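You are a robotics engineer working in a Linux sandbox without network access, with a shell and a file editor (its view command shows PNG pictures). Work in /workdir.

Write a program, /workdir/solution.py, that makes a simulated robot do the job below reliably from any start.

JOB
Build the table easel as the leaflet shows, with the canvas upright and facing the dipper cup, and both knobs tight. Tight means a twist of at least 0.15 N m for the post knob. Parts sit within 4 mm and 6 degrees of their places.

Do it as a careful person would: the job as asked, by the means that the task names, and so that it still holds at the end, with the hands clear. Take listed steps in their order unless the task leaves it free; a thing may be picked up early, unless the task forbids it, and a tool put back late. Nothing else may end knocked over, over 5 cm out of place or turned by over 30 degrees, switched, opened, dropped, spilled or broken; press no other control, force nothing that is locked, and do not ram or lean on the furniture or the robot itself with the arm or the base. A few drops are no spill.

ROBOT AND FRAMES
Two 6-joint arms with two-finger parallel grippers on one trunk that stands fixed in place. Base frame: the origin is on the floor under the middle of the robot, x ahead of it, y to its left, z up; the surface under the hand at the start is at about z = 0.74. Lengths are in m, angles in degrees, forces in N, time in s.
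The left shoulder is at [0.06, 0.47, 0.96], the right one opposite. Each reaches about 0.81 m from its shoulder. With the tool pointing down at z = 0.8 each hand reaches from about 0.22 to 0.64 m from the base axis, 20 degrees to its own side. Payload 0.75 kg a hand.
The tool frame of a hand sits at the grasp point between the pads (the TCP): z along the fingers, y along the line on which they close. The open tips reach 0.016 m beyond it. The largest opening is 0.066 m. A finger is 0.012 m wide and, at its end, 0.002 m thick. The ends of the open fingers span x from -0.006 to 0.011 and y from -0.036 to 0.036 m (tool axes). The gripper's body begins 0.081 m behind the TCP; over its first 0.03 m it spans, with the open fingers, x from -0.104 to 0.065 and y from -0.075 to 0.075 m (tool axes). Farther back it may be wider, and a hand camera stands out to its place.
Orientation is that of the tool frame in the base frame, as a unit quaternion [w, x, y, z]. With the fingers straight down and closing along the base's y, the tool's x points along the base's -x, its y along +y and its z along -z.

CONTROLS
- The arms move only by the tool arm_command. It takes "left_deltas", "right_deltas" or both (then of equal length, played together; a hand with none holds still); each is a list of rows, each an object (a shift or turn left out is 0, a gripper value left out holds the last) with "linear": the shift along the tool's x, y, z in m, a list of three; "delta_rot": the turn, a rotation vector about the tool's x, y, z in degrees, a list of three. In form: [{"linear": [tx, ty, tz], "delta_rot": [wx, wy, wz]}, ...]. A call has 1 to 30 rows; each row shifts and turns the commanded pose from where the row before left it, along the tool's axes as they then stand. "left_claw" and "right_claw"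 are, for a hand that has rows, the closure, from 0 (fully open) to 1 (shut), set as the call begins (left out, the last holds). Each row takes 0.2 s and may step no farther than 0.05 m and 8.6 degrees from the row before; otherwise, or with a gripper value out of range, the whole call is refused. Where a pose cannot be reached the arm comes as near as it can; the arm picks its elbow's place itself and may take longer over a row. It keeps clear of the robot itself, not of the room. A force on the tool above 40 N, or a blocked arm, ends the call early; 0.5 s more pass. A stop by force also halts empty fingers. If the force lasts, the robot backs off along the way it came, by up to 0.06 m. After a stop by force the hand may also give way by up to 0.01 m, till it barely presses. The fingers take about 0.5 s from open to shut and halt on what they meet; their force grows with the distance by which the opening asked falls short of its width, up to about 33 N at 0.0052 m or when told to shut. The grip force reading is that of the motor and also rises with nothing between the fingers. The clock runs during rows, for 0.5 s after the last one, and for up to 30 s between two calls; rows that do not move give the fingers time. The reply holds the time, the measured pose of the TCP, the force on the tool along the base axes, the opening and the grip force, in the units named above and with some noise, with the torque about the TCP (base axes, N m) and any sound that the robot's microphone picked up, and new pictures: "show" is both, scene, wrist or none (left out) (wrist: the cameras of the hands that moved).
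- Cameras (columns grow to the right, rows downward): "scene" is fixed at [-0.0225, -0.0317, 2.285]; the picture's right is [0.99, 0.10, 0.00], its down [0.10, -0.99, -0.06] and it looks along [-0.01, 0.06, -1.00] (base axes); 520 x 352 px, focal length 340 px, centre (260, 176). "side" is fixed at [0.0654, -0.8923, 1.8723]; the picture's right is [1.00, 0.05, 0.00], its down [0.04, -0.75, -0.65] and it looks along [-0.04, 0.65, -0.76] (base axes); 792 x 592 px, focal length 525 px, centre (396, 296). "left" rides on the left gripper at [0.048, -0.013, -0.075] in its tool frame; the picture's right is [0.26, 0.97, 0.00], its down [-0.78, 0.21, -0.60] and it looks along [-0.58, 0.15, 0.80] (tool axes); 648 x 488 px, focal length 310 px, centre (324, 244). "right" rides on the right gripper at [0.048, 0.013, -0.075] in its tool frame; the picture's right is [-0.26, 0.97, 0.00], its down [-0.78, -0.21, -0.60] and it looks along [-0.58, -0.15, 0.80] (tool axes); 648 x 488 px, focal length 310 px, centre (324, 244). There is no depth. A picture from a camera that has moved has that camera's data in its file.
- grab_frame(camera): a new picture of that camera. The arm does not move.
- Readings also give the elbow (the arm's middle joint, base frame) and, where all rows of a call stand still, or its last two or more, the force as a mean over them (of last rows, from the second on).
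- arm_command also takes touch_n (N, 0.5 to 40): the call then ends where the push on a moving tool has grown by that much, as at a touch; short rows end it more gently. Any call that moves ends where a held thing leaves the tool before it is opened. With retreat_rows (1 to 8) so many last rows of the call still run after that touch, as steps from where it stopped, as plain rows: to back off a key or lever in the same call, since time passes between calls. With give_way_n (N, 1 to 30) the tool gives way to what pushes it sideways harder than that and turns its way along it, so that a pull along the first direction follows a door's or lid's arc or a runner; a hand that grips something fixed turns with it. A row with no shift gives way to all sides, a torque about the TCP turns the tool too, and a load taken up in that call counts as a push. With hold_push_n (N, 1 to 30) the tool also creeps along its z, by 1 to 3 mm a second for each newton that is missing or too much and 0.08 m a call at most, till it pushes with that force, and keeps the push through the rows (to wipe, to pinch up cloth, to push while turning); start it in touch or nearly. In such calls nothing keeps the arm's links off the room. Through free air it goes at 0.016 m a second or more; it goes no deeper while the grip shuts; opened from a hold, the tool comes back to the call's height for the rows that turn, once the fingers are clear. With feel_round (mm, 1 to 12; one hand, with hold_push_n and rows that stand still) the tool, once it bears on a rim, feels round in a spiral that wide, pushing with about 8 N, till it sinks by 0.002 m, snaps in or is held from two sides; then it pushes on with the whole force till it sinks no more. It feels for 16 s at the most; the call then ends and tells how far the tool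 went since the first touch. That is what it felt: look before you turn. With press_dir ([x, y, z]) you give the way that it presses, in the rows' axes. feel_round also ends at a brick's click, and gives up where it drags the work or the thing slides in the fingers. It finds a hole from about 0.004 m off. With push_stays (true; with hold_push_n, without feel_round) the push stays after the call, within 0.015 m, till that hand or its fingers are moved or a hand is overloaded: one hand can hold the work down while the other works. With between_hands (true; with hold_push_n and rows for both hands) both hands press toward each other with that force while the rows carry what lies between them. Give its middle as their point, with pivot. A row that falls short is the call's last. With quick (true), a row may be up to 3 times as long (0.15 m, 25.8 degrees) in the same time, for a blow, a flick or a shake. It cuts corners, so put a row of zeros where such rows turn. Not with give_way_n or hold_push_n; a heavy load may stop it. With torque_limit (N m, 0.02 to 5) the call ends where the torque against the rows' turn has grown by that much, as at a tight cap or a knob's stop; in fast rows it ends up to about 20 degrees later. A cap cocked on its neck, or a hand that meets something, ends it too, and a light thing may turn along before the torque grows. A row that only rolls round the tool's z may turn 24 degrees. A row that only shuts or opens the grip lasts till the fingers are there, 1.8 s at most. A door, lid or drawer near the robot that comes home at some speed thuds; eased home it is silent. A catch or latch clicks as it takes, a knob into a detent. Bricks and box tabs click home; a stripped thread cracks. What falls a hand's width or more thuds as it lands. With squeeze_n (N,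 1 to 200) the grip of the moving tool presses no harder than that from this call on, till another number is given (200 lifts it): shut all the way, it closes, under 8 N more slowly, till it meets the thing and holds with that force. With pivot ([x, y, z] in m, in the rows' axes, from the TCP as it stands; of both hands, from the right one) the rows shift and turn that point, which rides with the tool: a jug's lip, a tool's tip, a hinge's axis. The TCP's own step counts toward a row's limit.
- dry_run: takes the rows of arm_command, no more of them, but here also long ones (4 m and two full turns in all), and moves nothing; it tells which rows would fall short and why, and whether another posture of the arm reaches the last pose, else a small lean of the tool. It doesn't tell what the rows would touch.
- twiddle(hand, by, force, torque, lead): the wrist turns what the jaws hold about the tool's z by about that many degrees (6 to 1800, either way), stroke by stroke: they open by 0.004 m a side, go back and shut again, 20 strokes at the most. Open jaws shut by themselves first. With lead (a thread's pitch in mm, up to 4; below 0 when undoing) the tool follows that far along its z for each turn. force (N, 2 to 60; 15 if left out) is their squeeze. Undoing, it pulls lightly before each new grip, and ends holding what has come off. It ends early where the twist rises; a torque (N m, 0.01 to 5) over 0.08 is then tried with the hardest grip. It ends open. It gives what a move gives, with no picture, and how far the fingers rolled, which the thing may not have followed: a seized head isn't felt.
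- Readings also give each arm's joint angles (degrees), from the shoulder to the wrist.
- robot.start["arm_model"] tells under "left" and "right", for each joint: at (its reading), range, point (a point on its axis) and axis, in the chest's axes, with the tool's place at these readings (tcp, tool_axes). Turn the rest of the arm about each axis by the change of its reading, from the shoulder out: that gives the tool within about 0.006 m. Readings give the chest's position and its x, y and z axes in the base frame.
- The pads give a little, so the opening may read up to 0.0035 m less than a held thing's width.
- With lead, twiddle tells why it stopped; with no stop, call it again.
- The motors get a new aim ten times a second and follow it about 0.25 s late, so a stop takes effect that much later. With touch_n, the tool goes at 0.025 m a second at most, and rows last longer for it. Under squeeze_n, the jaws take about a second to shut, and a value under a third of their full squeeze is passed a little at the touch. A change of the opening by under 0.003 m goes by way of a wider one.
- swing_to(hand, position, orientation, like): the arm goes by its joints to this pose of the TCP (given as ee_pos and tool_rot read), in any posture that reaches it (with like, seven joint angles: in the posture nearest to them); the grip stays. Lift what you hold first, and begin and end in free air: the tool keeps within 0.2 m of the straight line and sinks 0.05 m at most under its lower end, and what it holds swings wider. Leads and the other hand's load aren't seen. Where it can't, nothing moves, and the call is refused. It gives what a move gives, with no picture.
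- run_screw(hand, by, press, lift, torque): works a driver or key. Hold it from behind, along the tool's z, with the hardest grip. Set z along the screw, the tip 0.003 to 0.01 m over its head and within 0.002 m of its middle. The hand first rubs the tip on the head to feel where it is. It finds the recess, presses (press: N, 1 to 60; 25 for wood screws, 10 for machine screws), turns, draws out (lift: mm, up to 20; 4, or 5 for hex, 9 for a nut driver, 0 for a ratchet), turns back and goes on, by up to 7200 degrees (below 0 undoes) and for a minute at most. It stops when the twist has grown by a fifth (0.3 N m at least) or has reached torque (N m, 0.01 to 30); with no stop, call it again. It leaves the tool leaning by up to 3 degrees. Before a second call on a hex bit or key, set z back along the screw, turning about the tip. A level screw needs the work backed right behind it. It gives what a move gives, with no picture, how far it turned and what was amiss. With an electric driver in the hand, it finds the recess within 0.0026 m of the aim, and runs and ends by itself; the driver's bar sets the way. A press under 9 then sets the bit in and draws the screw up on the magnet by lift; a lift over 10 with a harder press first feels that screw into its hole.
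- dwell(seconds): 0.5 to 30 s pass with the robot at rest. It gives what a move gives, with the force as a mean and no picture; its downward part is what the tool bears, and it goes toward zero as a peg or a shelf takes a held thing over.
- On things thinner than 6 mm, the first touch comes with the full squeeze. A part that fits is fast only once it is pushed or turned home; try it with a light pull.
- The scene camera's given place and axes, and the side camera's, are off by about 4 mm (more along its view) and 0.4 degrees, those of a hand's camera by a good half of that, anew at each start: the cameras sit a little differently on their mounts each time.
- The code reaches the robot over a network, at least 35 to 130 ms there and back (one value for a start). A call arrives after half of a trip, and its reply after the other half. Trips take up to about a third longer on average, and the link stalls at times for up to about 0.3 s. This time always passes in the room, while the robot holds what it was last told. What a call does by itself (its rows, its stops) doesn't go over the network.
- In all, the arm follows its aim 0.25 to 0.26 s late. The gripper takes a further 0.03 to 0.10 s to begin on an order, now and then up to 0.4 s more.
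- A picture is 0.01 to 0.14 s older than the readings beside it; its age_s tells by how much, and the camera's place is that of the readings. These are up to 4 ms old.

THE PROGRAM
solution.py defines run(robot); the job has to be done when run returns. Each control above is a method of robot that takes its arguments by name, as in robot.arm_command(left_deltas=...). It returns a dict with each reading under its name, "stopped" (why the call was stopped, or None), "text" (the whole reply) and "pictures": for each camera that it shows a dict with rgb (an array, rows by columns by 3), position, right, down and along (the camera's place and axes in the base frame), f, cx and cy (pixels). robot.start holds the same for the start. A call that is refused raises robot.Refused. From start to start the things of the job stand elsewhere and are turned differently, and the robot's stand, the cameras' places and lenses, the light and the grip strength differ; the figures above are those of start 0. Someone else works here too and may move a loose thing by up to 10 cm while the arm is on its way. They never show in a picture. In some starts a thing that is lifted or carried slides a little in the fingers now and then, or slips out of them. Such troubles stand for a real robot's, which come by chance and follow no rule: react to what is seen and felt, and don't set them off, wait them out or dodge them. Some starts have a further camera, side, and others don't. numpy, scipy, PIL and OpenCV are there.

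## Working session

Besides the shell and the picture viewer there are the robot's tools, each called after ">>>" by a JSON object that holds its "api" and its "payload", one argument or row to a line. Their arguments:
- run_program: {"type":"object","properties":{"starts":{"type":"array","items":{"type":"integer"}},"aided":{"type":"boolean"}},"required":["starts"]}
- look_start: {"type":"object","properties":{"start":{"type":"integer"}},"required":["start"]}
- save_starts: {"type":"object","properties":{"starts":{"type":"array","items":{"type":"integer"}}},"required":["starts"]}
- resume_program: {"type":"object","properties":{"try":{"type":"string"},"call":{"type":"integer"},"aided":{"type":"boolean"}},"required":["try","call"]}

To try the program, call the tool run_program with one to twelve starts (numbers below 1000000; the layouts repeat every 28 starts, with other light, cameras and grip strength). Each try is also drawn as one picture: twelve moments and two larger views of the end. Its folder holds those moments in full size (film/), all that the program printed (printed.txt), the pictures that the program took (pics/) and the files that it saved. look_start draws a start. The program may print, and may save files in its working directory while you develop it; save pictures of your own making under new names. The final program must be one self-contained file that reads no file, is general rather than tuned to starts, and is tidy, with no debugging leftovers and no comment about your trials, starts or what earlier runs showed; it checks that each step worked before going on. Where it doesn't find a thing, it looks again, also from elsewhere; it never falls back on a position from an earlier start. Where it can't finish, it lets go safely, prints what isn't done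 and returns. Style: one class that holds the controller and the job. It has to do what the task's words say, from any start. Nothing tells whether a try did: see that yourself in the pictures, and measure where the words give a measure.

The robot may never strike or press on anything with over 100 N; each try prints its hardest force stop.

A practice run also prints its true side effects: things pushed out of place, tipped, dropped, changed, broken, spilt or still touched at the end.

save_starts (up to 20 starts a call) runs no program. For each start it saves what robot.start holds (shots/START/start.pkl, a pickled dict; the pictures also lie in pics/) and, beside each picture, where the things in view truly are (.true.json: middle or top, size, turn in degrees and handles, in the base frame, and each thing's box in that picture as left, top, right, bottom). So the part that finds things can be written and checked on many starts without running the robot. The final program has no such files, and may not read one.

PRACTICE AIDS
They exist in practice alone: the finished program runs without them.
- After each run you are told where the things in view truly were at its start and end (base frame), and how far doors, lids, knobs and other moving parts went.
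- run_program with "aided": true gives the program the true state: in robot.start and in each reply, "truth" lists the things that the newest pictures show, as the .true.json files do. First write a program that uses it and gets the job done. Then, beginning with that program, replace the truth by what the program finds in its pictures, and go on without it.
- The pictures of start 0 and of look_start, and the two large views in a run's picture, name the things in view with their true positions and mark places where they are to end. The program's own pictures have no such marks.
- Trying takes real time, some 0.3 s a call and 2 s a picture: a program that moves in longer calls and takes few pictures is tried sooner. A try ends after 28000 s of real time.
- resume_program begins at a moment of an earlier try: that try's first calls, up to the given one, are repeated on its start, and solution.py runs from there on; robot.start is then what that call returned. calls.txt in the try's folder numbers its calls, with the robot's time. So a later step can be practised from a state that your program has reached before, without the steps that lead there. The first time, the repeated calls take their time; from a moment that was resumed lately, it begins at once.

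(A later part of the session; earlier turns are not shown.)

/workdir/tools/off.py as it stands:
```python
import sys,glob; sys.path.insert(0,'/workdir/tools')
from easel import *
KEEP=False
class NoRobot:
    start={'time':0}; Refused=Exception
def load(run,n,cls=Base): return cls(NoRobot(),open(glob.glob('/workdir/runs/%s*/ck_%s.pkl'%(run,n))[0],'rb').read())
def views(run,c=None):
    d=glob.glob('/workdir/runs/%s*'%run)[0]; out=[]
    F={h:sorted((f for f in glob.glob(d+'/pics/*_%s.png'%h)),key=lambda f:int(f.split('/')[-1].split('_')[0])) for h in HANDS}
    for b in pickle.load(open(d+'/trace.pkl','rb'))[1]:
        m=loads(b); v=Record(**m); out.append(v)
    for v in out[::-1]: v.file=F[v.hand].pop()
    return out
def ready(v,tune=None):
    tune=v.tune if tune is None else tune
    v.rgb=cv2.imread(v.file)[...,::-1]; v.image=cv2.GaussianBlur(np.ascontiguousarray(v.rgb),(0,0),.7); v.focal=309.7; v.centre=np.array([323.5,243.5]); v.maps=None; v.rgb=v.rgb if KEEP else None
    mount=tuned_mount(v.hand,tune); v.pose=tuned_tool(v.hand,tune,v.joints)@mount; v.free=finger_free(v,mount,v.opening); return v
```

>>> {"api": "run_program", "payload": {
  "starts": [140,141,142,143,144,145,146,147,148,149,150,162],
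  "aided": true
}}

```text
start 140: the program ran to its end; ended at 1554 s after 828 calls; force stops 0; side effects: none; picture: runs/040_start140/film.png
truly, at the start (base frame, m): easel foot middle [0.54, -0.014, 0.759], turned 92.0 degrees; easel post middle [0.609, 0.274, 0.851], turned -75.0 degrees; square collar middle [0.265, 0.368, 0.753], turned 90.0 degrees; easel post middle [0.627, 0.206, 0.851], turned -75.0 degrees; square collar middle [0.513, 0.167, 0.753], turned -35.0 degrees; grooved ledge middle [0.335, 0.044, 0.748], turned -13.0 degrees; landscape canvas middle [0.568, -0.229, 0.791], turned -82.0 degrees; clamp bar middle [0.336, -0.156, 0.748], turned -90.0 degrees; head rail middle [0.257, -0.156, 0.746], turned 97.0 degrees; dipper cup middle [0.348, 0.252, 0.754], turned -31.0 degrees; post knob middle [0.462, -0.17, 0.748], turned 167.0 degrees; post knob middle [0.405, -0.151, 0.748], turned -161.0 degrees; canvas rest middle [0.568, -0.229, 0.748], turned -82.0 degrees
truly, at the end (base frame, m): easel foot middle [0.341, -0.001, 0.759], turned -93.0 degrees; easel post middle [0.367, 0.078, 0.855], turned 176.0 degrees; square collar middle [0.358, -0.082, 0.791], turned -3.0 degrees; easel post middle [0.359, -0.081, 0.855], turned 175.0 degrees; grooved ledge middle [0.353, -0.001, 0.812], turned -93.0 degrees; landscape canvas middle [0.363, -0.001, 0.86], turned -93.0 degrees; clamp bar middle [0.363, -0.002, 0.909], turned -93.0 degrees; head rail middle [0.364, -0.002, 0.942], turned 87.0 degrees; dipper cup middle [0.298, 0.001, 0.766], turned -139.0 degrees; post knob middle [0.359, -0.081, 0.956], turned 60.0 degrees; post knob middle [0.367, 0.078, 0.956], turned -178.0 degrees
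The easel is built.

start 141: the program ran to its end; ended at 1465 s after 779 calls; force stops 0; side effects: none; picture: runs/040_start141/film.png
truly, at the start (base frame, m): easel foot middle [0.443, 0.043, 0.759], turned -89.0 degrees; easel post middle [0.511, 0.36, 0.851], turned -100.0 degrees; square collar middle [0.673, 0.261, 0.753], turned 124.0 degrees; easel post middle [0.498, 0.291, 0.851], turned -100.0 degrees; square collar middle [0.592, 0.186, 0.753], turned 128.0 degrees; grooved ledge middle [0.374, 0.4, 0.748], turned -91.0 degrees; landscape canvas middle [0.509, -0.146, 0.791], turned -73.0 degrees; clamp bar middle [0.368, -0.194, 0.748], turned -96.0 degrees; head rail middle [0.289, -0.165, 0.746], turned 96.0 degrees; dipper cup middle [0.288, 0.088, 0.754], turned 148.0 degrees; post knob middle [0.585, 0.032, 0.748], turned -165.0 degrees; post knob middle [0.515, -0.34, 0.748], turned 47.0 degrees; canvas rest middle [0.509, -0.146, 0.748], turned -73.0 degrees; post holder middle [0.505, 0.325, 0.753], turned -100.0 degrees
truly, at the end (base frame, m): easel foot middle [0.346, 0.009, 0.759], turned -89.0 degrees; easel post middle [0.37, -0.07, 0.855], turned -91.0 degrees; square collar middle [0.367, 0.09, 0.791], turned -179.0 degrees; easel post middle [0.367, 0.09, 0.855], turned -90.0 degrees; square collar middle [0.37, -0.07, 0.791], turned -179.0 degrees; grooved ledge middle [0.358, 0.009, 0.812], turned -89.0 degrees; landscape canvas middle [0.369, 0.01, 0.86], turned -89.0 degrees; clamp bar middle [0.369, 0.01, 0.909], turned 91.0 degrees; head rail middle [0.369, 0.01, 0.942], turned -89.0 degrees; dipper cup middle [0.302, 0.009, 0.766], turned 156.0 degrees; post knob middle [0.367, 0.089,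 0.956], turned -87.0 degrees; post knob middle [0.37, -0.07, 0.956], turned 139.0 degrees
The easel is built.

start 142: the program ran to its end; ended at 1398 s after 722 calls; force stops 0; side effects: none; picture: runs/040_start142/film.png
truly, at the start (base frame, m): easel foot middle [0.369, 0.048, 0.759], turned -103.0 degrees; easel post middle [0.58, 0.251, 0.851], turned -107.0 degrees; square collar middle [0.46, 0.269, 0.753], turned -157.0 degrees; easel post middle [0.559, 0.184, 0.851], turned -107.0 degrees; square collar middle [0.376, 0.229, 0.753], turned -143.0 degrees; grooved ledge middle [0.377, 0.399, 0.748], turned 48.0 degrees; landscape canvas middle [0.519, -0.185, 0.791], turned -92.0 degrees; clamp bar middle [0.473, -0.321, 0.748], turned 163.0 degrees; head rail middle [0.286, -0.153, 0.746], turned -171.0 degrees; dipper cup middle [0.224, 0.194, 0.754], turned 30.0 degrees; post knob middle [0.526, -0.069, 0.748], turned 117.0 degrees; post knob middle [0.515, -0.015, 0.748], turned -76.0 degrees; post holder middle [0.57, 0.217, 0.753], turned -107.0 degrees; canvas rest middle [0.519, -0.185, 0.748], turned -92.0 degrees
truly, at the end (base frame, m): easel foot middle [0.333, 0.0, 0.759], turned -91.0 degrees; easel post middle [0.356, 0.08, 0.855], turned 178.0 degrees; square collar middle [0.356, 0.08, 0.791], turned -91.0 degrees; easel post middle [0.354, -0.08, 0.855], turned 178.0 degrees; square collar middle [0.354, -0.08, 0.791], turned 179.0 degrees; grooved ledge middle [0.345, 0.0, 0.812], turned -91.0 degrees; landscape canvas middle [0.355, 0.0, 0.86], turned -90.0 degrees; clamp bar middle [0.355, 0.0, 0.909], turned -91.0 degrees; head rail middle [0.355, 0.0, 0.942], turned -90.0 degrees; dipper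 cup middle [0.289, 0.0, 0.766], turned -156.0 degrees; post knob middle [0.354, -0.08, 0.956], turned -159.0 degrees; post knob middle [0.356, 0.08, 0.956], turned 82.0 degrees; manikin forearm middle [0.395, -0.56, 0.784], turned -90.0 degrees
Looking again: the ledge is not where it was.
The easel is built.

start 143: the program ran to its end; ended at 1618 s after 861 calls; force stops 0; side effects: none; picture: runs/040_start143/film.png
truly, at the start (base frame, m): easel foot middle [0.57, 0.024, 0.759], turned -84.0 degrees; easel post middle [0.59, 0.298, 0.851], turned -84.0 degrees; square collar middle [0.508, 0.336, 0.753], turned -13.0 degrees; easel post middle [0.598, 0.229, 0.851], turned -84.0 degrees; square collar middle [0.371, 0.13, 0.753], turned 59.0 degrees; grooved ledge middle [0.379, 0.314, 0.748], turned 61.0 degrees; landscape canvas middle [0.589, -0.217, 0.791], turned -72.0 degrees; clamp bar middle [0.322, -0.292, 0.748], turned -71.0 degrees; head rail middle [0.418, -0.177, 0.746], turned 93.0 degrees; dipper cup middle [0.388, -0.034, 0.754], turned -76.0 degrees; post knob middle [0.305, -0.09, 0.748], turned 98.0 degrees; post knob middle [0.665, -0.225, 0.748], turned 3.0 degrees; canvas rest middle [0.589, -0.217, 0.748], turned -72.0 degrees; post holder middle [0.594, 0.263, 0.753], turned -84.0 degrees; leaflet middle [0.812, -0.111, 0.873], turned -92.0 degrees
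truly, at the end (base frame, m): easel foot middle [0.344, 0.003, 0.759], turned -91.0 degrees; easel post middle [0.367, 0.083, 0.855], turned 178.0 degrees; square collar middle [0.368, 0.083, 0.791], turned -91.0 degrees; easel post middle [0.366, -0.077, 0.855], turned 178.0 degrees; square collar middle [0.366, -0.077, 0.791], turned 89.0 degrees; grooved ledge middle [0.356, 0.003, 0.812], turned -91.0 degrees; landscape canvas middle [0.367, 0.003, 0.86], turned -91.0 degrees; clamp bar middle [0.367, 0.003, 0.909], turned 89.0 degrees; head rail middle [0.367, 0.003, 0.942], turned -90.0 degrees; dipper cup middle [0.3, 0.004, 0.766], turned -85.0 degrees; post knob middle [0.368, 0.082, 0.956], turned -179.0 degrees; post knob middle [0.366, -0.077, 0.956], turned -164.0 degrees
The easel is built.

start 144: the program ran to its end; ended at 1644 s after 859 calls; force stops 0; side effects: none; picture: runs/040_start144/film.png
truly, at the start (base frame, m): easel foot middle [0.416, 0.017, 0.759], turned -93.0 degrees; easel post middle [0.436, 0.312, 0.851], turned -96.0 degrees; square collar middle [0.525, 0.222, 0.753], turned 107.0 degrees; easel post middle [0.429, 0.242, 0.851], turned -96.0 degrees; square collar middle [0.256, 0.269, 0.753], turned -84.0 degrees; grooved ledge middle [0.531, 0.395, 0.748], turned -176.0 degrees; landscape canvas middle [0.382, -0.222, 0.791], turned -104.0 degrees; clamp bar middle [0.286, -0.305, 0.748], turned 86.0 degrees; head rail middle [0.221, -0.195, 0.746], turned -87.0 degrees; dipper cup middle [0.286, 0.15, 0.754], turned -8.0 degrees; post knob middle [0.55, -0.196, 0.748], turned 68.0 degrees; post knob middle [0.283, 0.03, 0.748], turned -137.0 degrees; post holder middle [0.433, 0.277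, 0.753], turned -96.0 degrees; canvas rest middle [0.382, -0.222, 0.748], turned -104.0 degrees
truly, at the end (base frame, m): easel foot middle [0.343, -0.001, 0.759], turned -91.0 degrees; easel post middle [0.366, 0.079, 0.855], turned 88.0 degrees; square collar middle [0.364, -0.082, 0.791], turned 89.0 degrees; easel post middle [0.364, -0.082, 0.855], turned 178.0 degrees; square collar middle [0.366, 0.078, 0.791], turned 89.0 degrees; grooved ledge middle [0.355, -0.001, 0.812], turned -91.0 degrees; landscape canvas middle [0.365, -0.001, 0.86], turned -91.0 degrees; clamp bar middle [0.365, -0.002, 0.909], turned -91.0 degrees; head rail middle [0.365, -0.001, 0.942], turned 90.0 degrees; dipper cup middle [0.3, -0.001, 0.766], turned -14.0 degrees; post knob middle [0.364, -0.082, 0.956], turned -37.0 degrees; post knob middle [0.366, 0.079, 0.956], turned -61.0 degrees; manikin forearm middle [0.395, -0.56, 0.784], turned -90.0 degrees
The easel is built.

start 145: the program ran to its end; ended at 1458 s after 763 calls; force stops 0; side effects: none; picture: runs/040_start145/film.png
truly, at the start (base frame, m): easel foot middle [0.411, 0.011, 0.759], turned 178.0 degrees; easel post middle [0.657, 0.216, 0.851], turned -81.0 degrees; square collar middle [0.595, 0.016, 0.753], turned -18.0 degrees; easel post middle [0.667, 0.147, 0.851], turned -81.0 degrees; square collar middle [0.249, 0.198, 0.753], turned 64.0 degrees; grooved ledge middle [0.464, 0.374, 0.748], turned -89.0 degrees; landscape canvas middle [0.439, -0.276, 0.791], turned -109.0 degrees; clamp bar middle [0.511, -0.115, 0.748], turned 178.0 degrees; head rail middle [0.351, -0.324, 0.746], turned -91.0 degrees; dipper cup middle [0.341, 0.161, 0.754], turned -79.0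 degrees; post knob middle [0.247, 0.048, 0.748], turned -54.0 degrees; post knob middle [0.536, -0.2, 0.748], turned 110.0 degrees; canvas rest middle [0.439, -0.276, 0.748], turned -109.0 degrees; leaflet middle [0.744, -0.157, 0.873], turned -96.0 degrees
truly, at the end (base frame, m): easel foot middle [0.347, -0.001, 0.759], turned -92.0 degrees; easel post middle [0.366, -0.081, 0.855], turned 176.0 degrees; square collar middle [0.366, -0.081, 0.791], turned -2.0 degrees; easel post middle [0.372, 0.078, 0.855], turned 178.0 degrees; square collar middle [0.372, 0.079, 0.791], turned 178.0 degrees; grooved ledge middle [0.359, -0.001, 0.812], turned -92.0 degrees; landscape canvas middle [0.37, -0.001, 0.86], turned -93.0 degrees; clamp bar middle [0.369, -0.001, 0.909], turned -92.0 degrees; head rail middle [0.37, -0.002, 0.942], turned 88.0 degrees; dipper cup middle [0.303, 0.002, 0.766], turned 88.0 degrees; post knob middle [0.372, 0.078, 0.956], turned -81.0 degrees; post knob middle [0.366, -0.081, 0.956], turned 10.0 degrees
Looking again: the rail is not where it was.
The easel is built.

start 146: the program ran to its end; ended at 931 s after 580 calls; force stops 0; side effects: none; picture: runs/040_start146/film.png
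truly, at the start (base frame, m): easel foot middle [0.498, -0.05, 0.759], turned -90.0 degrees; easel post middle [0.492, 0.242, 0.851], turned -67.0 degrees; square collar middle [0.33, -0.076, 0.753], turned -130.0 degrees; easel post middle [0.519, 0.177, 0.851], turned -67.0 degrees; square collar middle [0.643, -0.025, 0.753], turned 1.0 degrees; grooved ledge middle [0.348, 0.261, 0.748], turned 78.0 degrees; landscape canvas middle [0.613, -0.334, 0.791], turned -54.0 degrees; clamp bar middle [0.444, -0.314, 0.748], turned -99.0 degrees; head rail middle [0.33, -0.235, 0.746], turned 88.0 degrees; dipper cup middle [0.38, 0.086, 0.754], turned -92.0 degrees; post knob middle [0.522, -0.432, 0.748], turned 133.0 degrees; post knob middle [0.58, -0.231, 0.748], turned -120.0 degrees; post holder middle [0.505, 0.21, 0.753], turned -67.0 degrees; canvas rest middle [0.613, -0.334, 0.748], turned -54.0 degrees
truly, at the end (base frame, m): easel foot middle [0.359, -0.034, 0.759], turned -92.0 degrees; easel post middle [0.491, 0.242, 0.851], turned -69.0 degrees; square collar middle [0.395, -0.223, 0.753], turned 90.0 degrees; easel post middle [0.547, 0.128, 0.766], turned 39.0 degrees; square collar middle [0.6, 0.28, 0.753], turned -74.0 degrees; grooved ledge middle [0.348, 0.261, 0.748], turned 78.0 degrees; landscape canvas middle [0.613, -0.334, 0.791], turned -54.0 degrees; clamp bar middle [0.444, -0.314, 0.748], turned -99.0 degrees; head rail middle [0.347, -0.272, 0.746], turned 90.0 degrees; dipper cup middle [0.425, 0.151, 0.754], turned 42.0 degrees; post knob middle [0.522, -0.432, 0.748], turned 133.0 degrees; post knob middle [0.295, 0.124, 0.748], turned -41.0 degrees
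Looking again: the collar is not where it was.
Looking again: the post is not where it was.
Looking again: the post is not where it was.
Looking again: the post is not where it was.
Looking again: the post is not where it was.
Looking again: the post is not where it was.
Looking again: the post is not where it was.
Looking again: the post is not where it was.
Looking again: the post is not where it was.
Stopped: post.
Not done: post, post, collar, collar, ledge, canvas, clamp, rail, knob, knob, cup.

start 147: the program ran to its end; ended at 1622 s after 884 calls; force stops 0; side effects: none; picture: runs/040_start147/film.png
truly, at the start (base frame, m): easel foot middle [0.437, -0.027, 0.759], turned -98.0 degrees; easel post middle [0.52, 0.214, 0.851], turned -85.0 degrees; square collar middle [0.317, 0.239, 0.753], turned -100.0 degrees; easel post middle [0.527, 0.144, 0.851], turned -85.0 degrees; square collar middle [0.669, 0.093, 0.753], turned 161.0 degrees; grooved ledge middle [0.573, -0.069, 0.748], turned 89.0 degrees; landscape canvas middle [0.544, -0.256, 0.791], turned -85.0 degrees; clamp bar middle [0.37, -0.299, 0.748], turned -107.0 degrees; head rail middle [0.24, -0.121, 0.746], turned 95.0 degrees; dipper cup middle [0.333, 0.179, 0.754], turned -64.0 degrees; post knob middle [0.276, 0.023, 0.748], turned -166.0 degrees; post knob middle [0.269, -0.329, 0.748], turned -164.0 degrees; canvas rest middle [0.544, -0.256, 0.748], turned -85.0 degrees; post holder middle [0.523, 0.179, 0.753], turned -85.0 degrees
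truly, at the end (base frame, m): easel foot middle [0.346, -0.003, 0.759], turned -91.0 degrees; easel post middle [0.37, 0.076, 0.855], turned 178.0 degrees; square collar middle [0.37, 0.077, 0.791], turned -1.0 degrees; easel post middle [0.366, -0.083, 0.855], turned 177.0 degrees; square collar middle [0.366, -0.083, 0.791], turned -1.0 degrees; grooved ledge middle [0.358, -0.003, 0.812], turned -91.0 degrees; landscape canvas middle [0.368, -0.003, 0.86], turned -92.0 degrees; clamp bar middle [0.368, -0.003, 0.909], turned 89.0 degrees; head rail middle [0.368, -0.004, 0.942], turned -91.0 degrees; dipper cup middle [0.302, -0.003, 0.766], turned -84.0 degrees; post knob middle [0.37, 0.076, 0.956], turned 89.0 degrees; post knob middle [0.366, -0.083, 0.956], turned 109.0 degrees
Looking again: the ledge is not where it was.
The easel is built.

start 148: the program ran to its end; ended at 1610 s after 825 calls; force stops 1, the hardest at 40 N; side effects: none; picture: runs/040_start148/film.png
truly, at the start (base frame, m): easel foot middle [0.517, -0.046, 0.759], turned -92.0 degrees; easel post middle [0.542, 0.268, 0.851], turned -79.0 degrees; square collar middle [0.65, 0.199, 0.753], turned 40.0 degrees; easel post middle [0.554, 0.199, 0.851], turned -79.0 degrees; square collar middle [0.335, 0.271, 0.753], turned -9.0 degrees; grooved ledge middle [0.359, 0.127, 0.748], turned -96.0 degrees; landscape canvas middle [0.595, -0.325, 0.791], turned -62.0 degrees; clamp bar middle [0.423, -0.339, 0.748], turned -76.0 degrees; head rail middle [0.321, -0.229, 0.746], turned -88.0 degrees; dipper cup middle [0.434, 0.152, 0.754], turned 45.0 degrees; post knob middle [0.577, -0.215, 0.748], turned -107.0 degrees; post knob middle [0.645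, -0.069, 0.748], turned -49.0 degrees; post holder middle [0.548, 0.234, 0.753], turned -79.0 degrees
truly, at the end (base frame, m): easel foot middle [0.346, 0.002, 0.759], turned -89.0 degrees; easel post middle [0.367, 0.082, 0.856], turned 179.0 degrees; square collar middle [0.368, -0.078, 0.791], turned 0.0 degrees; easel post middle [0.368, -0.078, 0.855], turned 179.0 degrees; square collar middle [0.367, 0.082, 0.791], turned -89.0 degrees; grooved ledge middle [0.358, 0.002, 0.812], turned -89.0 degrees; landscape canvas middle [0.367, 0.002, 0.86], turned -89.0 degrees; clamp bar middle [0.367, 0.002, 0.909], turned 91.0 degrees; head rail middle [0.368, 0.002, 0.942], turned 91.0 degrees; dipper cup middle [0.301, 0.001, 0.766], turned 130.0 degrees; post knob middle [0.368, -0.078, 0.956], turned 157.0 degrees; post knob middle [0.367, 0.082, 0.956], turned -177.0 degrees
   STOPPED 139 arm_command stopped in row 1 (left hand): the force on the tool passed its limit at 40 N (the r
The easel is built.

start 149: the program ran to its end; ended at 1511 s after 801 calls; force stops 0; side effects: none; picture: runs/040_start149/film.png
truly, at the start (base frame, m): easel foot middle [0.503, 0.087, 0.759], turned -82.0 degrees; easel post middle [0.506, 0.33, 0.851], turned -95.0 degrees; square collar middle [0.408, 0.364, 0.753], turned -71.0 degrees; easel post middle [0.5, 0.26, 0.851], turned -95.0 degrees; square collar middle [0.337, 0.14, 0.753], turned 120.0 degrees; grooved ledge middle [0.301, 0.283, 0.748], turned -92.0 degrees; landscape canvas middle [0.564, -0.243, 0.791], turned -108.0 degrees; clamp bar middle [0.457, -0.22, 0.748], turned 83.0 degrees; head rail middle [0.346, -0.122, 0.746], turned -76.0 degrees; dipper cup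 middle [0.305, 0.022, 0.754], turned 145.0 degrees; post knob middle [0.38, 0.049, 0.748], turned 164.0 degrees; post knob middle [0.482, -0.088, 0.748], turned 77.0 degrees; post holder middle [0.503, 0.295, 0.753], turned -95.0 degrees; canvas rest middle [0.564, -0.243, 0.748], turned -108.0 degrees
truly, at the end (base frame, m): easel foot middle [0.364, 0.006, 0.759], turned -90.0 degrees; easel post middle [0.386, 0.086, 0.855], turned 90.0 degrees; square collar middle [0.386, 0.087, 0.791], turned -180.0 degrees; easel post middle [0.386, -0.074, 0.855], turned 179.0 degrees; square collar middle [0.386, -0.073, 0.791], turned -180.0 degrees; grooved ledge middle [0.376, 0.007, 0.812], turned -90.0 degrees; landscape canvas middle [0.386, 0.007, 0.86], turned -90.0 degrees; clamp bar middle [0.386, 0.007, 0.909], turned -90.0 degrees; head rail middle [0.386, 0.007, 0.942], turned 91.0 degrees; dipper cup middle [0.32, 0.006, 0.766], turned 136.0 degrees; post knob middle [0.386, 0.086, 0.961], turned -115.0 degrees; post knob middle [0.386, -0.074, 0.956], turned -111.0 degrees
   STOPPED 637 arm_command stopped in row 19 (left hand): the torque grew by the amount asked; the commanded p
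The easel is built.

start 150: the program ran to its end; ended at 1516 s after 802 calls; force stops 0; side effects: none; picture: runs/040_start150/film.png
truly, at the start (base frame, m): easel foot middle [0.458, 0.017, 0.759], turned 178.0 degrees; easel post middle [0.452, 0.266, 0.851], turned -75.0 degrees; square collar middle [0.553, 0.259, 0.753], turned -69.0 degrees; easel post middle [0.47, 0.198, 0.851], turned -75.0 degrees; square collar middle [0.421, -0.122, 0.753], turned 119.0 degrees; grooved ledge middle [0.251, 0.175, 0.748], turned -105.0 degrees; landscape canvas middle [0.513, -0.332, 0.791], turned -93.0 degrees; clamp bar middle [0.419, -0.189, 0.748], turned 173.0 degrees; head rail middle [0.317, -0.339, 0.746], turned -91.0 degrees; dipper cup middle [0.258, 0.03, 0.754], turned 25.0 degrees; post knob middle [0.29, -0.124, 0.748], turned 56.0 degrees; post knob middle [0.425, -0.288, 0.748], turned 133.0 degrees; post holder middle [0.461, 0.232, 0.753], turned -75.0 degrees; canvas rest middle [0.513, -0.332, 0.748], turned -93.0 degrees
truly, at the end (base frame, m): easel foot middle [0.343, -0.001, 0.759], turned -90.0 degrees; easel post middle [0.365, 0.079, 0.855], turned 179.0 degrees; square collar middle [0.365, 0.079, 0.791], turned 0.0 degrees; easel post middle [0.365, -0.081, 0.855], turned 178.0 degrees; square collar middle [0.365, -0.081, 0.791], turned 0.0 degrees; grooved ledge middle [0.355, -0.001, 0.812], turned -90.0 degrees; landscape canvas middle [0.365, -0.001, 0.86], turned -90.0 degrees; clamp bar middle [0.365, -0.001, 0.909], turned 90.0 degrees; head rail middle [0.365, -0.001, 0.942], turned 91.0 degrees; dipper cup middle [0.299, -0.002, 0.766], turned -158.0 degrees; post knob middle [0.365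, 0.079, 0.956], turned 36.0 degrees; post knob middle [0.365, -0.081, 0.956], turned 30.0 degrees
The easel is built.

start 162: the program ran to its end; ended at 1395 s after 747 calls; force stops 0; side effects: none; picture: runs/040_start162/film.png
truly, at the start (base frame, m): easel foot middle [0.475, 0.129, 0.759], turned 179.0 degrees; easel post middle [0.691, 0.273, 0.851], turned -80.0 degrees; square collar middle [0.572, 0.341, 0.753], turned -49.0 degrees; easel post middle [0.704, 0.205, 0.851], turned -80.0 degrees; square collar middle [0.605, 0.257, 0.753], turned -124.0 degrees; grooved ledge middle [0.405, 0.37, 0.748], turned -83.0 degrees; landscape canvas middle [0.477, -0.051, 0.791], turned -92.0 degrees; clamp bar middle [0.392, -0.097, 0.748], turned -96.0 degrees; head rail middle [0.297, -0.163, 0.746], turned -81.0 degrees; dipper cup middle [0.314, 0.304, 0.754], turned -69.0 degrees; post knob middle [0.665, 0.088, 0.748], turned -171.0 degrees; post knob middle [0.626, -0.061, 0.748], turned -141.0 degrees; canvas rest middle [0.477, -0.051, 0.748], turned -92.0 degrees; post holder middle [0.698, 0.239, 0.753], turned -80.0 degrees
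truly, at the end (base frame, m): easel foot middle [0.347, 0.009, 0.759], turned -91.0 degrees; easel post middle [0.368, -0.071, 0.855], turned 178.0 degrees; square collar middle [0.369, 0.088, 0.791], turned 0.0 degrees; easel post middle [0.37, 0.088, 0.855], turned 178.0 degrees; square collar middle [0.368, -0.071, 0.791], turned -91.0 degrees; grooved ledge middle [0.359, 0.008, 0.812], turned -90.0 degrees; landscape canvas middle [0.369, 0.008, 0.86], turned -90.0 degrees; clamp bar middle [0.369, 0.008, 0.909], turned -91.0 degrees; head rail middle [0.369, 0.008, 0.942], turned 90.0 degrees; dipper cup middle [0.302, 0.008, 0.766], turned 10.0 degrees; post knob middle [0.37, 0.088, 0.956], turned -101.0 degrees; post knob middle [0.368, -0.071, 0.956], turned 26.0 degrees
The easel is built.
```

```bash
cd /workdir; cat lg; ./lg 040 146 | cut -c1-190 | sed -n 1,150p
```

```text
#!/bin/bash
# lg RUN START [from-call] [to-call]
awk -v a=${3:-0} -v b=${4:-99999} '{ if (match($0,/^\[[0-9]+ [0-9]+s\]/)) {n=substr($1,2)+0; ok=1} else ok=($0 ~ /STOPPED|Looking|Stopped|Not done|built|truth |Error|Refused|^real/) ; if (ok && n>=a && n<=b) print substr($0,1,200)}' $(ls runs/$1_start$2/log.txt 2>/dev/null || echo runs/$1_start$2/printed.txt)
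[14 24s] calib 2 med 0.2 max 0.3 [0.2 0.3]
[91 143s] calib 16 med 1.4 max 2.3 [0.5 2. ]
[91 143s] find holder [508. 209. 739.] 113 m 0.23 s 0.63/572 err 3/0 
[91 143s] posts ['0.69', '0.72']
[91 143s] find canvas [ 616. -336.  745.] -54 m 0.60 s 0.91/159 err 4/0 
[91 143s] find ledge [350. 261. 742.] 78 m 0.64 s 0.90/930 err 3/0 
[91 143s] find rail [ 332. -236.  740.] 88 m 0.63 s 0.94/445 err 2/0 
[91 143s] find clamp [ 446. -315.  741.] 81 m 0.65 s 0.92/490 err 2/0 
[91 143s] find collar [332. -77. 741.] 50 m 0.71 s 0.95/467 err 2/0 
[91 143s] find collar [645. -26. 740.] 1 m 0.69 s 0.93/464 err 2/0 
[91 143s] find cup [382.  84. 740.] 9 m 0.71 s 0.91/311 err 3/4 
[91 143s] find leaflet [ 812. -117.  741.] -91 m 0.28 s 0.78/57 err 7/0 
[91 143s] find knob [ 582. -232.  740.] 6 m 0.54 s 0.92/280 err 2/6 
[91 143s] find knob [ 525. -434.  740.] 3 m 0.44 s 0.91/231 err 4/5 
[91 143s] CK surveyed cpu 74
[91 143s] site [360. -20.] -90.0 front 258.0
[91 143s] CK step post rss 264 cpu 78
[91 143s] CK prepare cpu 78
[91 143s] take collar right cost 124 tilt 50 [645. -26. 740.] [ 400. -250.]
[97 181s]   locate collar [-0.  0.  0. -0.] sup 0.18/90 err 2/0
Looking again: the collar is not where it was.
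[97 181s] CK seek collar cpu 83
[97 181s]   at [645. -26. 740.]
[111 197s] find collar [651.  57. 739.] -2 m 0.69 s 0.94/329 err 4/1 
    truth square collar [0.33, -0.076, 0.753] -130.0 0 [0.74, 0.766] 
    truth square collar [0.647, 0.057, 0.753] -1.0 0 [0.74, 0.766] 
[111 197s] CK prepare cpu 84
[111 197s] take collar left cost 85 tilt 50 [651.  57. 739.] [600. 275.]
[122 218s]   locate collar [10.3 -3.   0.2  5.5] sup 0.50/83 err 14/5
[128 232s]   settled in 4 [-4.8  7.8  7.2]
[129 234s]   grip 25.6 25.0 [-5.1  7.6  6.6  0.6  0.7  0.5]
[142 254s]   locate collar [8.  3.8 0.6 0.3] sup 0.51/69 err 12/14
[142 254s] CK prepare cpu 93
[142 254s] take collar right cost 21 tilt 50 [332. -77. 741.] [ 400. -225.]
[151 271s]   locate collar [-0.3  2.2 -0.3 -0.1] sup 0.89/83 err 1/0
[155 280s]   settled in 2 [ 0.4  0.3 -1.1]
[156 282s]   grip 24.8 26.3 [ 0.3  0.9 -1.1  0.1 -0.2  0.4]
[168 302s]   locate collar [0.7 1.4 0.4 0.1] sup 0.95/71 err 7/0
[168 302s] CK prepare cpu 97
[168 302s] take rail right cost 44 tilt 15 [ 332. -236.  740.] [ 350. -275.]
[173 312s]   locate rail [-3.8  0.1 -0.3 -0.2] sup 0.92/44 err 5/0
[176 318s]   settled in 1 [ 0.1 -0.6  1.1]
[177 320s]   grip 23.1 26.6 [ 0.5 -0.   1.2 -0.3 -0.3 -0. ]
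[187 335s]   locate rail [-1.9  1.2 -0.3 -0.1] sup 0.90/44 err 5/0
[187 335s] CK prepare cpu 101
[187 335s] take knob right cost 47 tilt 30 [ 582. -232.  740.] [300. 125.]
[191 352s]   locate knob [ 2.5 -2.7 -0.1  3.7] sup 0.70/59 err 6/5
[194 358s]   settled in 1 [ 0.7 -0.4  0.8]
[195 360s]   grip 24.5 26.3 [ 1.6  0.3  0.6 -0.3 -0.3  0.2]
[207 377s]   locate knob [-0.8  2.8 -0.4  2.1] sup 0.66/59 err 2/2
[207 377s] CK prepare cpu 114
[207 377s] take cup left cost 26 tilt 0 [382.  84. 740.] [425. 150.]
[216 392s]   locate cup [-0.1  3.5  0.2  7. ] sup 0.70/53 err 3/3
[220 401s]   settled in 2 [ 0.8 -0.1  0.1]
[221 402s]   grip 36.4 26.7 [ 0.4 -0.2 -0.  -0.5 -0.3  0.2]
[233 421s]   locate cup [ 0.7 -0.2  0.8 -0.3] sup 0.72/52 err 1/3
[233 421s] CK prepare cpu 119
[233 421s] take foot right cost -143 tilt 0 [500. -51. 740.] final
[244 436s]   locate foot [ 0.3  0.4  0.6 -0. ] sup 0.71/81 err 3/0
[250 451s]   settled in 4 [ 1.2 -0.3  1.5]
[251 453s]   grip 35.6 25.5 [ 1.1 -0.2  1.4  0.  -0.2 -0.1]
[252 455s]   drag lag [ 8.  -6.8  1.9  0.3 -0.4 -1.9] [9.8, 4.7, -1.6]
[253 456s]   drag lag [ 7.6 -5.1  1.8  0.2 -0.2 -1.6] [8.3, 5.0, -4.3]
[254 458s]   drag lag [ 6.5 -4.3  1.7  0.2 -0.2 -1.6] [7.4, 5.6, -3.7]
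[255 460s]   drag lag [ 7.7 -5.2  1.5  0.1 -0.7 -0.9] [7.7, 4.4, -2.8]
[256 461s]   drag lag [ 7.4 -4.2  1.4  0.  -0.8 -1.3] [6.4, 4.0, -4.2]
[260 467s]   locate foot [-0.7 -1.4 -0.2 -0.6] sup 0.97/134 err 1/0
[260 467s] calib 17 med 1.3 max 2.2 [2.  0.5]
[260 467s] CK prepare cpu 123
[260 467s] take post left cost 0 tilt 55 [521. 176. 746.] final
[270 483s]   locate post [0.6 4.8 0.6 1.9] sup 0.77/45 err 3/1
[273 490s]   settled in 1 [0.2 0.2 0.6]
[274 491s]   grip 12.9 25.6 [ 0.3 -0.6  0.6  0.  -0.4  0.1]
[285 508s]   NOFOOT 0.0 0.0 0.0 0.0 0.0 0.0 | foot 0.16/98 post 0.86/49 
[285 508s]   NOFOOT 0.0 0.0 0.0 0.0 0.0 0.0 | foot 0.15/97 post 0.86/49 
[285 508s]   hold [ 0.8 -6.6  3.3  0.2 -0.6  0.3] 2
[297 527s]   locate post [-0. -0.  0. -0.] sup 0.02/63 err 3/0
Looking again: the post is not where it was.
[297 527s] CK seek post cpu 129
[297 527s]   at [517. 175. 747.]
[304 537s] find holder [0. 0. 0.] 0 m 0.00 s 0.00/0 err 920/67 
[328 570s] find holder [508. 208. 740.] 113 m 0.21 s 0.69/159 err 3/0 
[328 570s] posts ['0.23', '0.81']
    truth easel post [0.491, 0.242, 0.851] -69.0 0 [0.746, 0.956] 
    truth easel post [0.547, 0.128, 0.766] 39.0 103 [0.735, 0.796] 
[328 570s] CK step post rss 265 cpu 138
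[328 570s] CK prepare cpu 138
[328 570s] take post left cost 0 tilt 55 [520. 176. 746.] final
[335 582s]   locate post [-0. -0.  0. -0.] sup 0.01/44 err 2/2
Looking again: the post is not where it was.
[335 582s] CK seek post cpu 139
[335 582s]   at [520. 176. 746.]
[340 589s] find holder [0. 0. 0.] 0 m 0.00 s 0.00/0 err 920/67 
[364 622s] find holder [507. 208. 741.] 113 m 0.21 s 0.70/157 err 3/0 
[364 622s] posts ['0.39', '0.75']
    truth easel post [0.491, 0.242, 0.851] -69.0 0 [0.746, 0.956] 
    truth easel post [0.547, 0.128, 0.766] 39.0 103 [0.735, 0.796] 
[364 622s] CK step post rss 265 cpu 147
[364 622s] CK prepare cpu 147
[364 622s] take post left cost 0 tilt 55 [520. 176. 747.] final
[371 633s]   locate post [0. 0. 0. 0.] sup 0.01/44 err 1/1
Looking again: the post is not where it was.
[371 633s] CK seek post cpu 149
[371 633s]   at [520. 176. 747.]
[376 640s] find holder [0. 0. 0.] 0 m 0.00 s 0.00/0 err 920/67 
[400 673s] find holder [507. 208. 741.] 113 m 0.19 s 0.68/160 err 2/0 
[400 673s] posts ['0.21', '0.75']
    truth easel post [0.491, 0.242, 0.851] -69.0 0 [0.746, 0.956] 
    truth easel post [0.547, 0.128, 0.766] 39.0 103 [0.735, 0.796] 
[400 673s] CK step post rss 265 cpu 157
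[400 673s] CK prepare cpu 157
[400 673s] take post left cost 0 tilt 55 [521. 176. 747.] final
[407 685s]   locate post [-0. -0.  0. -0.] sup 0.01/44 err 2/1
Looking again: the post is not where it was.
[407 685s] CK seek post cpu 158
[407 685s]   at [521. 176. 747.]
[412 692s] find holder [0. 0. 0.] 0 m 0.00 s 0.00/0 err 920/67 
[436 725s] find holder [508. 208. 740.] 113 m 0.19 s 0.67/161 err 3/0 
[436 725s] posts ['0.23', '0.79']
    truth easel post [0.491, 0.242, 0.851] -69.0 0 [0.746, 0.956] 
    truth easel post [0.547, 0.128, 0.766] 39.0 103 [0.735, 0.796] 
[436 725s] CK step post rss 265 cpu 167
[436 725s] CK prepare cpu 167
[436 725s] take post left cost 0 tilt 55 [520. 176. 746.] final
[443 736s]   locate post [-0. -0.  0. -0.] sup 0.01/44 err 1/2
Looking again: the post is not where it was.
[443 736s] CK seek post cpu 168
[443 736s]   at [520. 176. 746.]
[448 743s] find holder [0. 0. 0.] 0 m 0.00 s 0.00/0 err 920/67 
[472 776s] find holder [507. 208. 740.] 113 m 0.21 s 0.69/157 err 3/0 
[472 776s] posts ['0.32', '0.78']
    truth easel post [0.491, 0.242, 0.851] -69.0 0 [0.746, 0.956] 
    truth easel post [0.547, 0.128, 0.766] 39.0 103 [0.735, 0.796] 
[472 776s] CK step post rss 265 cpu 177
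[472 776s] CK prepare cpu 177
[472 776s] take post left cost 0 tilt 55 [521. 176. 746.] final
[479 788s]   locate post [-0.  0.  0.  0.] sup 0.01/44 err 2/3
Looking again: the post is not where it was.
[479 788s] CK seek post cpu 178
[479 788s]   at [521. 176. 746.]
[484 795s] find holder [0. 0. 0.] 0 m 0.00 s 0.00/0 err 920/67 
[508 827s] find holder [508. 209. 740.] 113 m 0.20 s 0.69/156 err 3/0 
[508 827s] posts ['0.25', '0.75']
    truth easel post [0.491, 0.242, 0.851] -69.0 0 [0.746, 0.956] 
    truth easel post [0.547, 0.128, 0.766] 39.0 103 [0.735, 0.796] 
[508 827s] CK step post rss 265 cpu 187
[508 827s] CK prepare cpu 187
[508 827s] take post left cost 0 tilt 55 [521. 177. 746.] final
[515 840s]   locate post [-0.  0.  0. -0.] sup 0.01/44 err 2/2
Looking again: the post is not where it was.
```

```bash
cd /workdir && ./lg 040 149 600 720 | cut -c1-190
```

```text
[600 1125s]   h 17.3 [-1.7  1.2 -0.1 -0.8  1.2 -0.4] [0.2, 0.0, 2.0]
[601 1126s]   foot 0.2 -0.5 0.4 -0.0 -0.1 0.1 | foot 0.42/4 post 0.85/14 post 0.89/40 clamp 0.77/63 rail 0.87/80 
[601 1126s]   foot -0.1 0.1 -0.1 0.0 0.0 0.1 | foot 0.42/4 post 0.85/14 post 0.89/40 clamp 0.79/63 rail 0.89/80 
[601 1126s]   hold [-0.5  0.3 -0.6  0.1  0.4  0.1] 2
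[601 1126s]   h 16.7 [-0.8  1.3 -0.1  0.   1.3 -1.8] [0.3, 0.7, 1.7]
[602 1129s]   h 0.7 [-0.1  1.9 -0.1  0.5  1.9 -1.1] [2.1, 0.6, 4.6]
[602 1129s]   LOWER rail True
[605 1134s]   foot 0.6 0.4 0.8 0.3 -0.1 -0.1 | foot 0.40/3 post 0.86/14 post 0.65/20 rail 0.74/91 SEAT -0.2 -0.2 0.3 0.1 0.4 -0.3
[605 1134s] CK step knob rss 265 cpu 218
[605 1134s] take knob left cost 11 tilt 0 [374. 274. 740.] final
[612 1144s]   locate knob [ 0.4 -0.8 -0.1  1.3] sup 0.64/53 err 2/5
[618 1158s]   settled in 4 [0.1 0.2 0.9]
[619 1160s]   grip 24.2 25.6 [-0.3  0.   0.4 -0.1  0.1  0. ]
[627 1172s]   foot -0.7 0.1 -0.4 0.1 -0.3 0.5 | foot 0.82/35 post 0.00/0 post 0.79/15 rail 0.73/69 knob 0.69/76 
[627 1172s]   foot -0.1 0.0 -0.6 -0.0 -0.1 -0.1 | foot 0.82/35 post 0.00/0 post 0.83/15 rail 0.74/69 knob 0.85/72 
[627 1172s]   hold [-0.7 -0.4 -1.9  0.1 -2.7  0. ] 2
[630 1177s]   foot -0.2 -0.7 -0.2 -0.0 -0.0 -0.1 | foot 0.79/29 post 0.00/0 post 0.76/12 rail 0.81/65 knob 0.90/72 
[630 1177s]   foot -0.1 0.1 0.1 -0.0 0.0 -0.0 | foot 0.81/29 post 0.00/0 post 0.76/12 rail 0.81/65 knob 0.91/72 
[630 1177s]   hold [-0.4 -0.2 -0.4 -0.   0.3  0. ] 2
[634 1190s]   settled in 4 [0.1 0.3 0.8 0.1 0.3 0.8 0.1 0.3 0.8 0.1 0.3 0.8]
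[635 1192s]   h 6.1 [-0.2 -0.1  0. ] [0.5, -0.9, 7.2]
[636 1193s]   foot 0.8 -0.5 -0.2 -0.1 0.2 -0.1 | foot 0.82/28 post 0.00/0 post 0.57/7 rail 0.77/45 knob 0.87/70 
[636 1193s]   foot -0.0 0.3 0.2 0.0 -0.0 -0.1 | foot 0.83/28 post 0.00/0 post 0.55/7 rail 0.78/45 knob 0.87/70 
[636 1193s]   hold [ 0.4  0.  -0.1 -0.1 -2.6  0. ] 2
[636 1193s]   h 5.6 [ 0.1  0.9 -0. ] [0.5, -1.3, 7.7]
[636 1193s]   LOWER knob True
   STOPPED 637 arm_command stopped in row 19 (left hand): the torque grew by the amount asked; the commanded pose is now the measured one
[640 1203s]   wind 211 0.73 24.1 4 tz 0.72
[643 1207s]   foot -1.4 -2.1 0.9 -0.7 -0.1 -1.5 | foot 0.79/58 post 0.36/5 post 0.64/5 knob 0.55/114 SEAT 0.7 0.2 0.7 -0.1 0.2 -0.1
[643 1207s] calib 31 med 1.4 max 4.6 [3.8 4.6]
[643 1207s] CK step knob rss 265 cpu 230
[643 1207s] take knob right cost 19 tilt 0 [483. -91. 739.] final
[652 1221s]   locate knob [ 0.5  0.4 -0.1 -5.3] sup 0.89/54 err 3/4
[656 1230s]   settled in 2 [0.6 0.6 0.1]
[657 1232s]   grip 24.5 25.9 [-0.3  0.9 -0.5  0.3  0.2  0. ]
[667 1247s]   foot 0.7 -1.7 -0.8 -0.1 -0.4 0.3 | foot 0.74/55 post 0.84/26 post 0.80/16 knob 0.00/0 knob 0.77/74 
[667 1247s]   foot 0.1 0.1 -0.0 0.0 -0.0 0.0 | foot 0.75/55 post 0.86/27 post 0.80/16 knob 0.00/0 knob 0.79/73 
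[667 1247s]   hold [-0.4 -0.3  1.2 -0.1  1.2 -0. ] 2
[670 1253s]   foot 0.1 -0.2 0.3 -0.1 -0.0 -0.2 | foot 0.62/49 post 0.80/24 post 0.82/17 knob 0.00/0 knob 0.81/75 
[670 1253s]   foot -0.1 0.1 0.1 0.0 -0.0 0.0 | foot 0.64/49 post 0.80/24 post 0.81/17 knob 0.00/0 knob 0.81/75 
[670 1253s]   hold [-0.2 -0.   0.   0.   0.1 -0. ] 2
[671 1258s]   settled in 1 [ 0.  -0.5 -0.9  0.  -0.5 -0.9  0.  -0.5 -0.9  0.  -0.5 -0.9]
[672 1260s]   h 5.7 [-0.2 -0.4  0. ] [5.2, 6.2, 1.8]
[673 1261s]   foot 0.1 0.5 -0.1 0.2 0.3 0.2 | foot 0.74/50 post 0.85/19 post 0.83/18 knob 0.00/0 knob 0.77/75 
[673 1261s]   foot 0.1 0.0 0.3 -0.0 -0.0 0.0 | foot 0.76/50 post 0.86/20 post 0.83/18 knob 0.00/0 knob 0.78/75 
[673 1261s]   hold [ 0.1  0.1  0.1 -0.   0.2  0. ] 2
[673 1261s]   h 6.0 [ 0.2  0.4 -0. ] [6.3, 6.7, 1.6]
[673 1261s]   LOWER knob True
[674 1270s]   wind 300 0.00 24.5 1 tz 0.04
[679 1282s]   settled in 2 [ 0.1 -0.2  0.3]
[681 1290s]   wind 300 0.00 24.3 1 tz 0.01
[685 1299s]   settled in 1 [-0.4  0.2  1. ]
[687 1307s]   wind 300 0.00 24.5 1 tz 0.05
[691 1316s]   settled in 1 [ 0.6 -0.  -0.7]
[693 1323s]   wind 300 0.00 24.1 1 tz 0.01
[700 1341s]   settled in 4 [-0.2  0.1  0.2]
[702 1348s]   wind 300 0.00 24.4 1 tz 0.02
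[706 1357s]   settled in 1 [0.3 0.6 0.5]
[708 1365s]   wind 300 0.00 24.4 1 tz 0.03
[713 1377s]   settled in 2 [ 0.4 -0.1  1.2]
```

```bash
cd /workdir && cat st; ./st 040_start146 260 270 285 297; cat /tmp/t2.py | head -30
```

```text
#!/usr/bin/env python3
import cv2,numpy as np,glob,sys,os
d=glob.glob('/workdir/runs/%s*'%sys.argv[1])[0]
if len(sys.argv)==2: print(sorted(os.path.basename(f)[4:-4] for f in glob.glob(d+'/dbg_*'))); sys.exit()
ims=[cv2.imread(glob.glob(d+'/dbg_*%s.jpg'%n.zfill(3))[0]) for n in sys.argv[2:]]
T=[im[:,i:i+648] for im in ims for i in range(0,im.shape[1],648)]
if len(T)%2: T.append(0*T[0])
cv2.imwrite('/workdir/view/a.png',np.vstack([np.hstack(T[i:i+2]) for i in range(0,len(T),2)]))
from off import *
import sys
run=sys.argv[1]; a,b=int(sys.argv[3]),int(sys.argv[4])
c=load(run,sys.argv[2])
moves,meta,log=pickle.load(open(glob.glob('/workdir/runs/%s*'%run)[0]+'/trace.pkl','rb'))
L={n:(k,d) for n,name,k,d in log}
for n,kind,hand,q0,a0,aims,q1,ld in moves:
    if a<=n<=b:
        arm=c.arms[hand]; op=L[n][1][hand+'_gripper_width']*1000
        P=np.vstack([np.linspace(q0,q1,12)]) if kind=='swing' else np.vstack([q0,aims,q1])
        out=[]
        for t in c.things:
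            B=c.body(arm,P,op)
            g=gaps(B,[t])
            if g.min()<25:
                i=g.argmin(); bi=gaps(B[i][:,None],[t]).argmin()
                out.append('%s %.0f(row %d/%d ball %d)'%(t.kind,g.min(),i,len(P),bi))
        print(n,kind,hand,q1.round(0),c.tool(arm,q1)[:3,3].round(0),L[n][1][hand+'_ft_force'],out)
```

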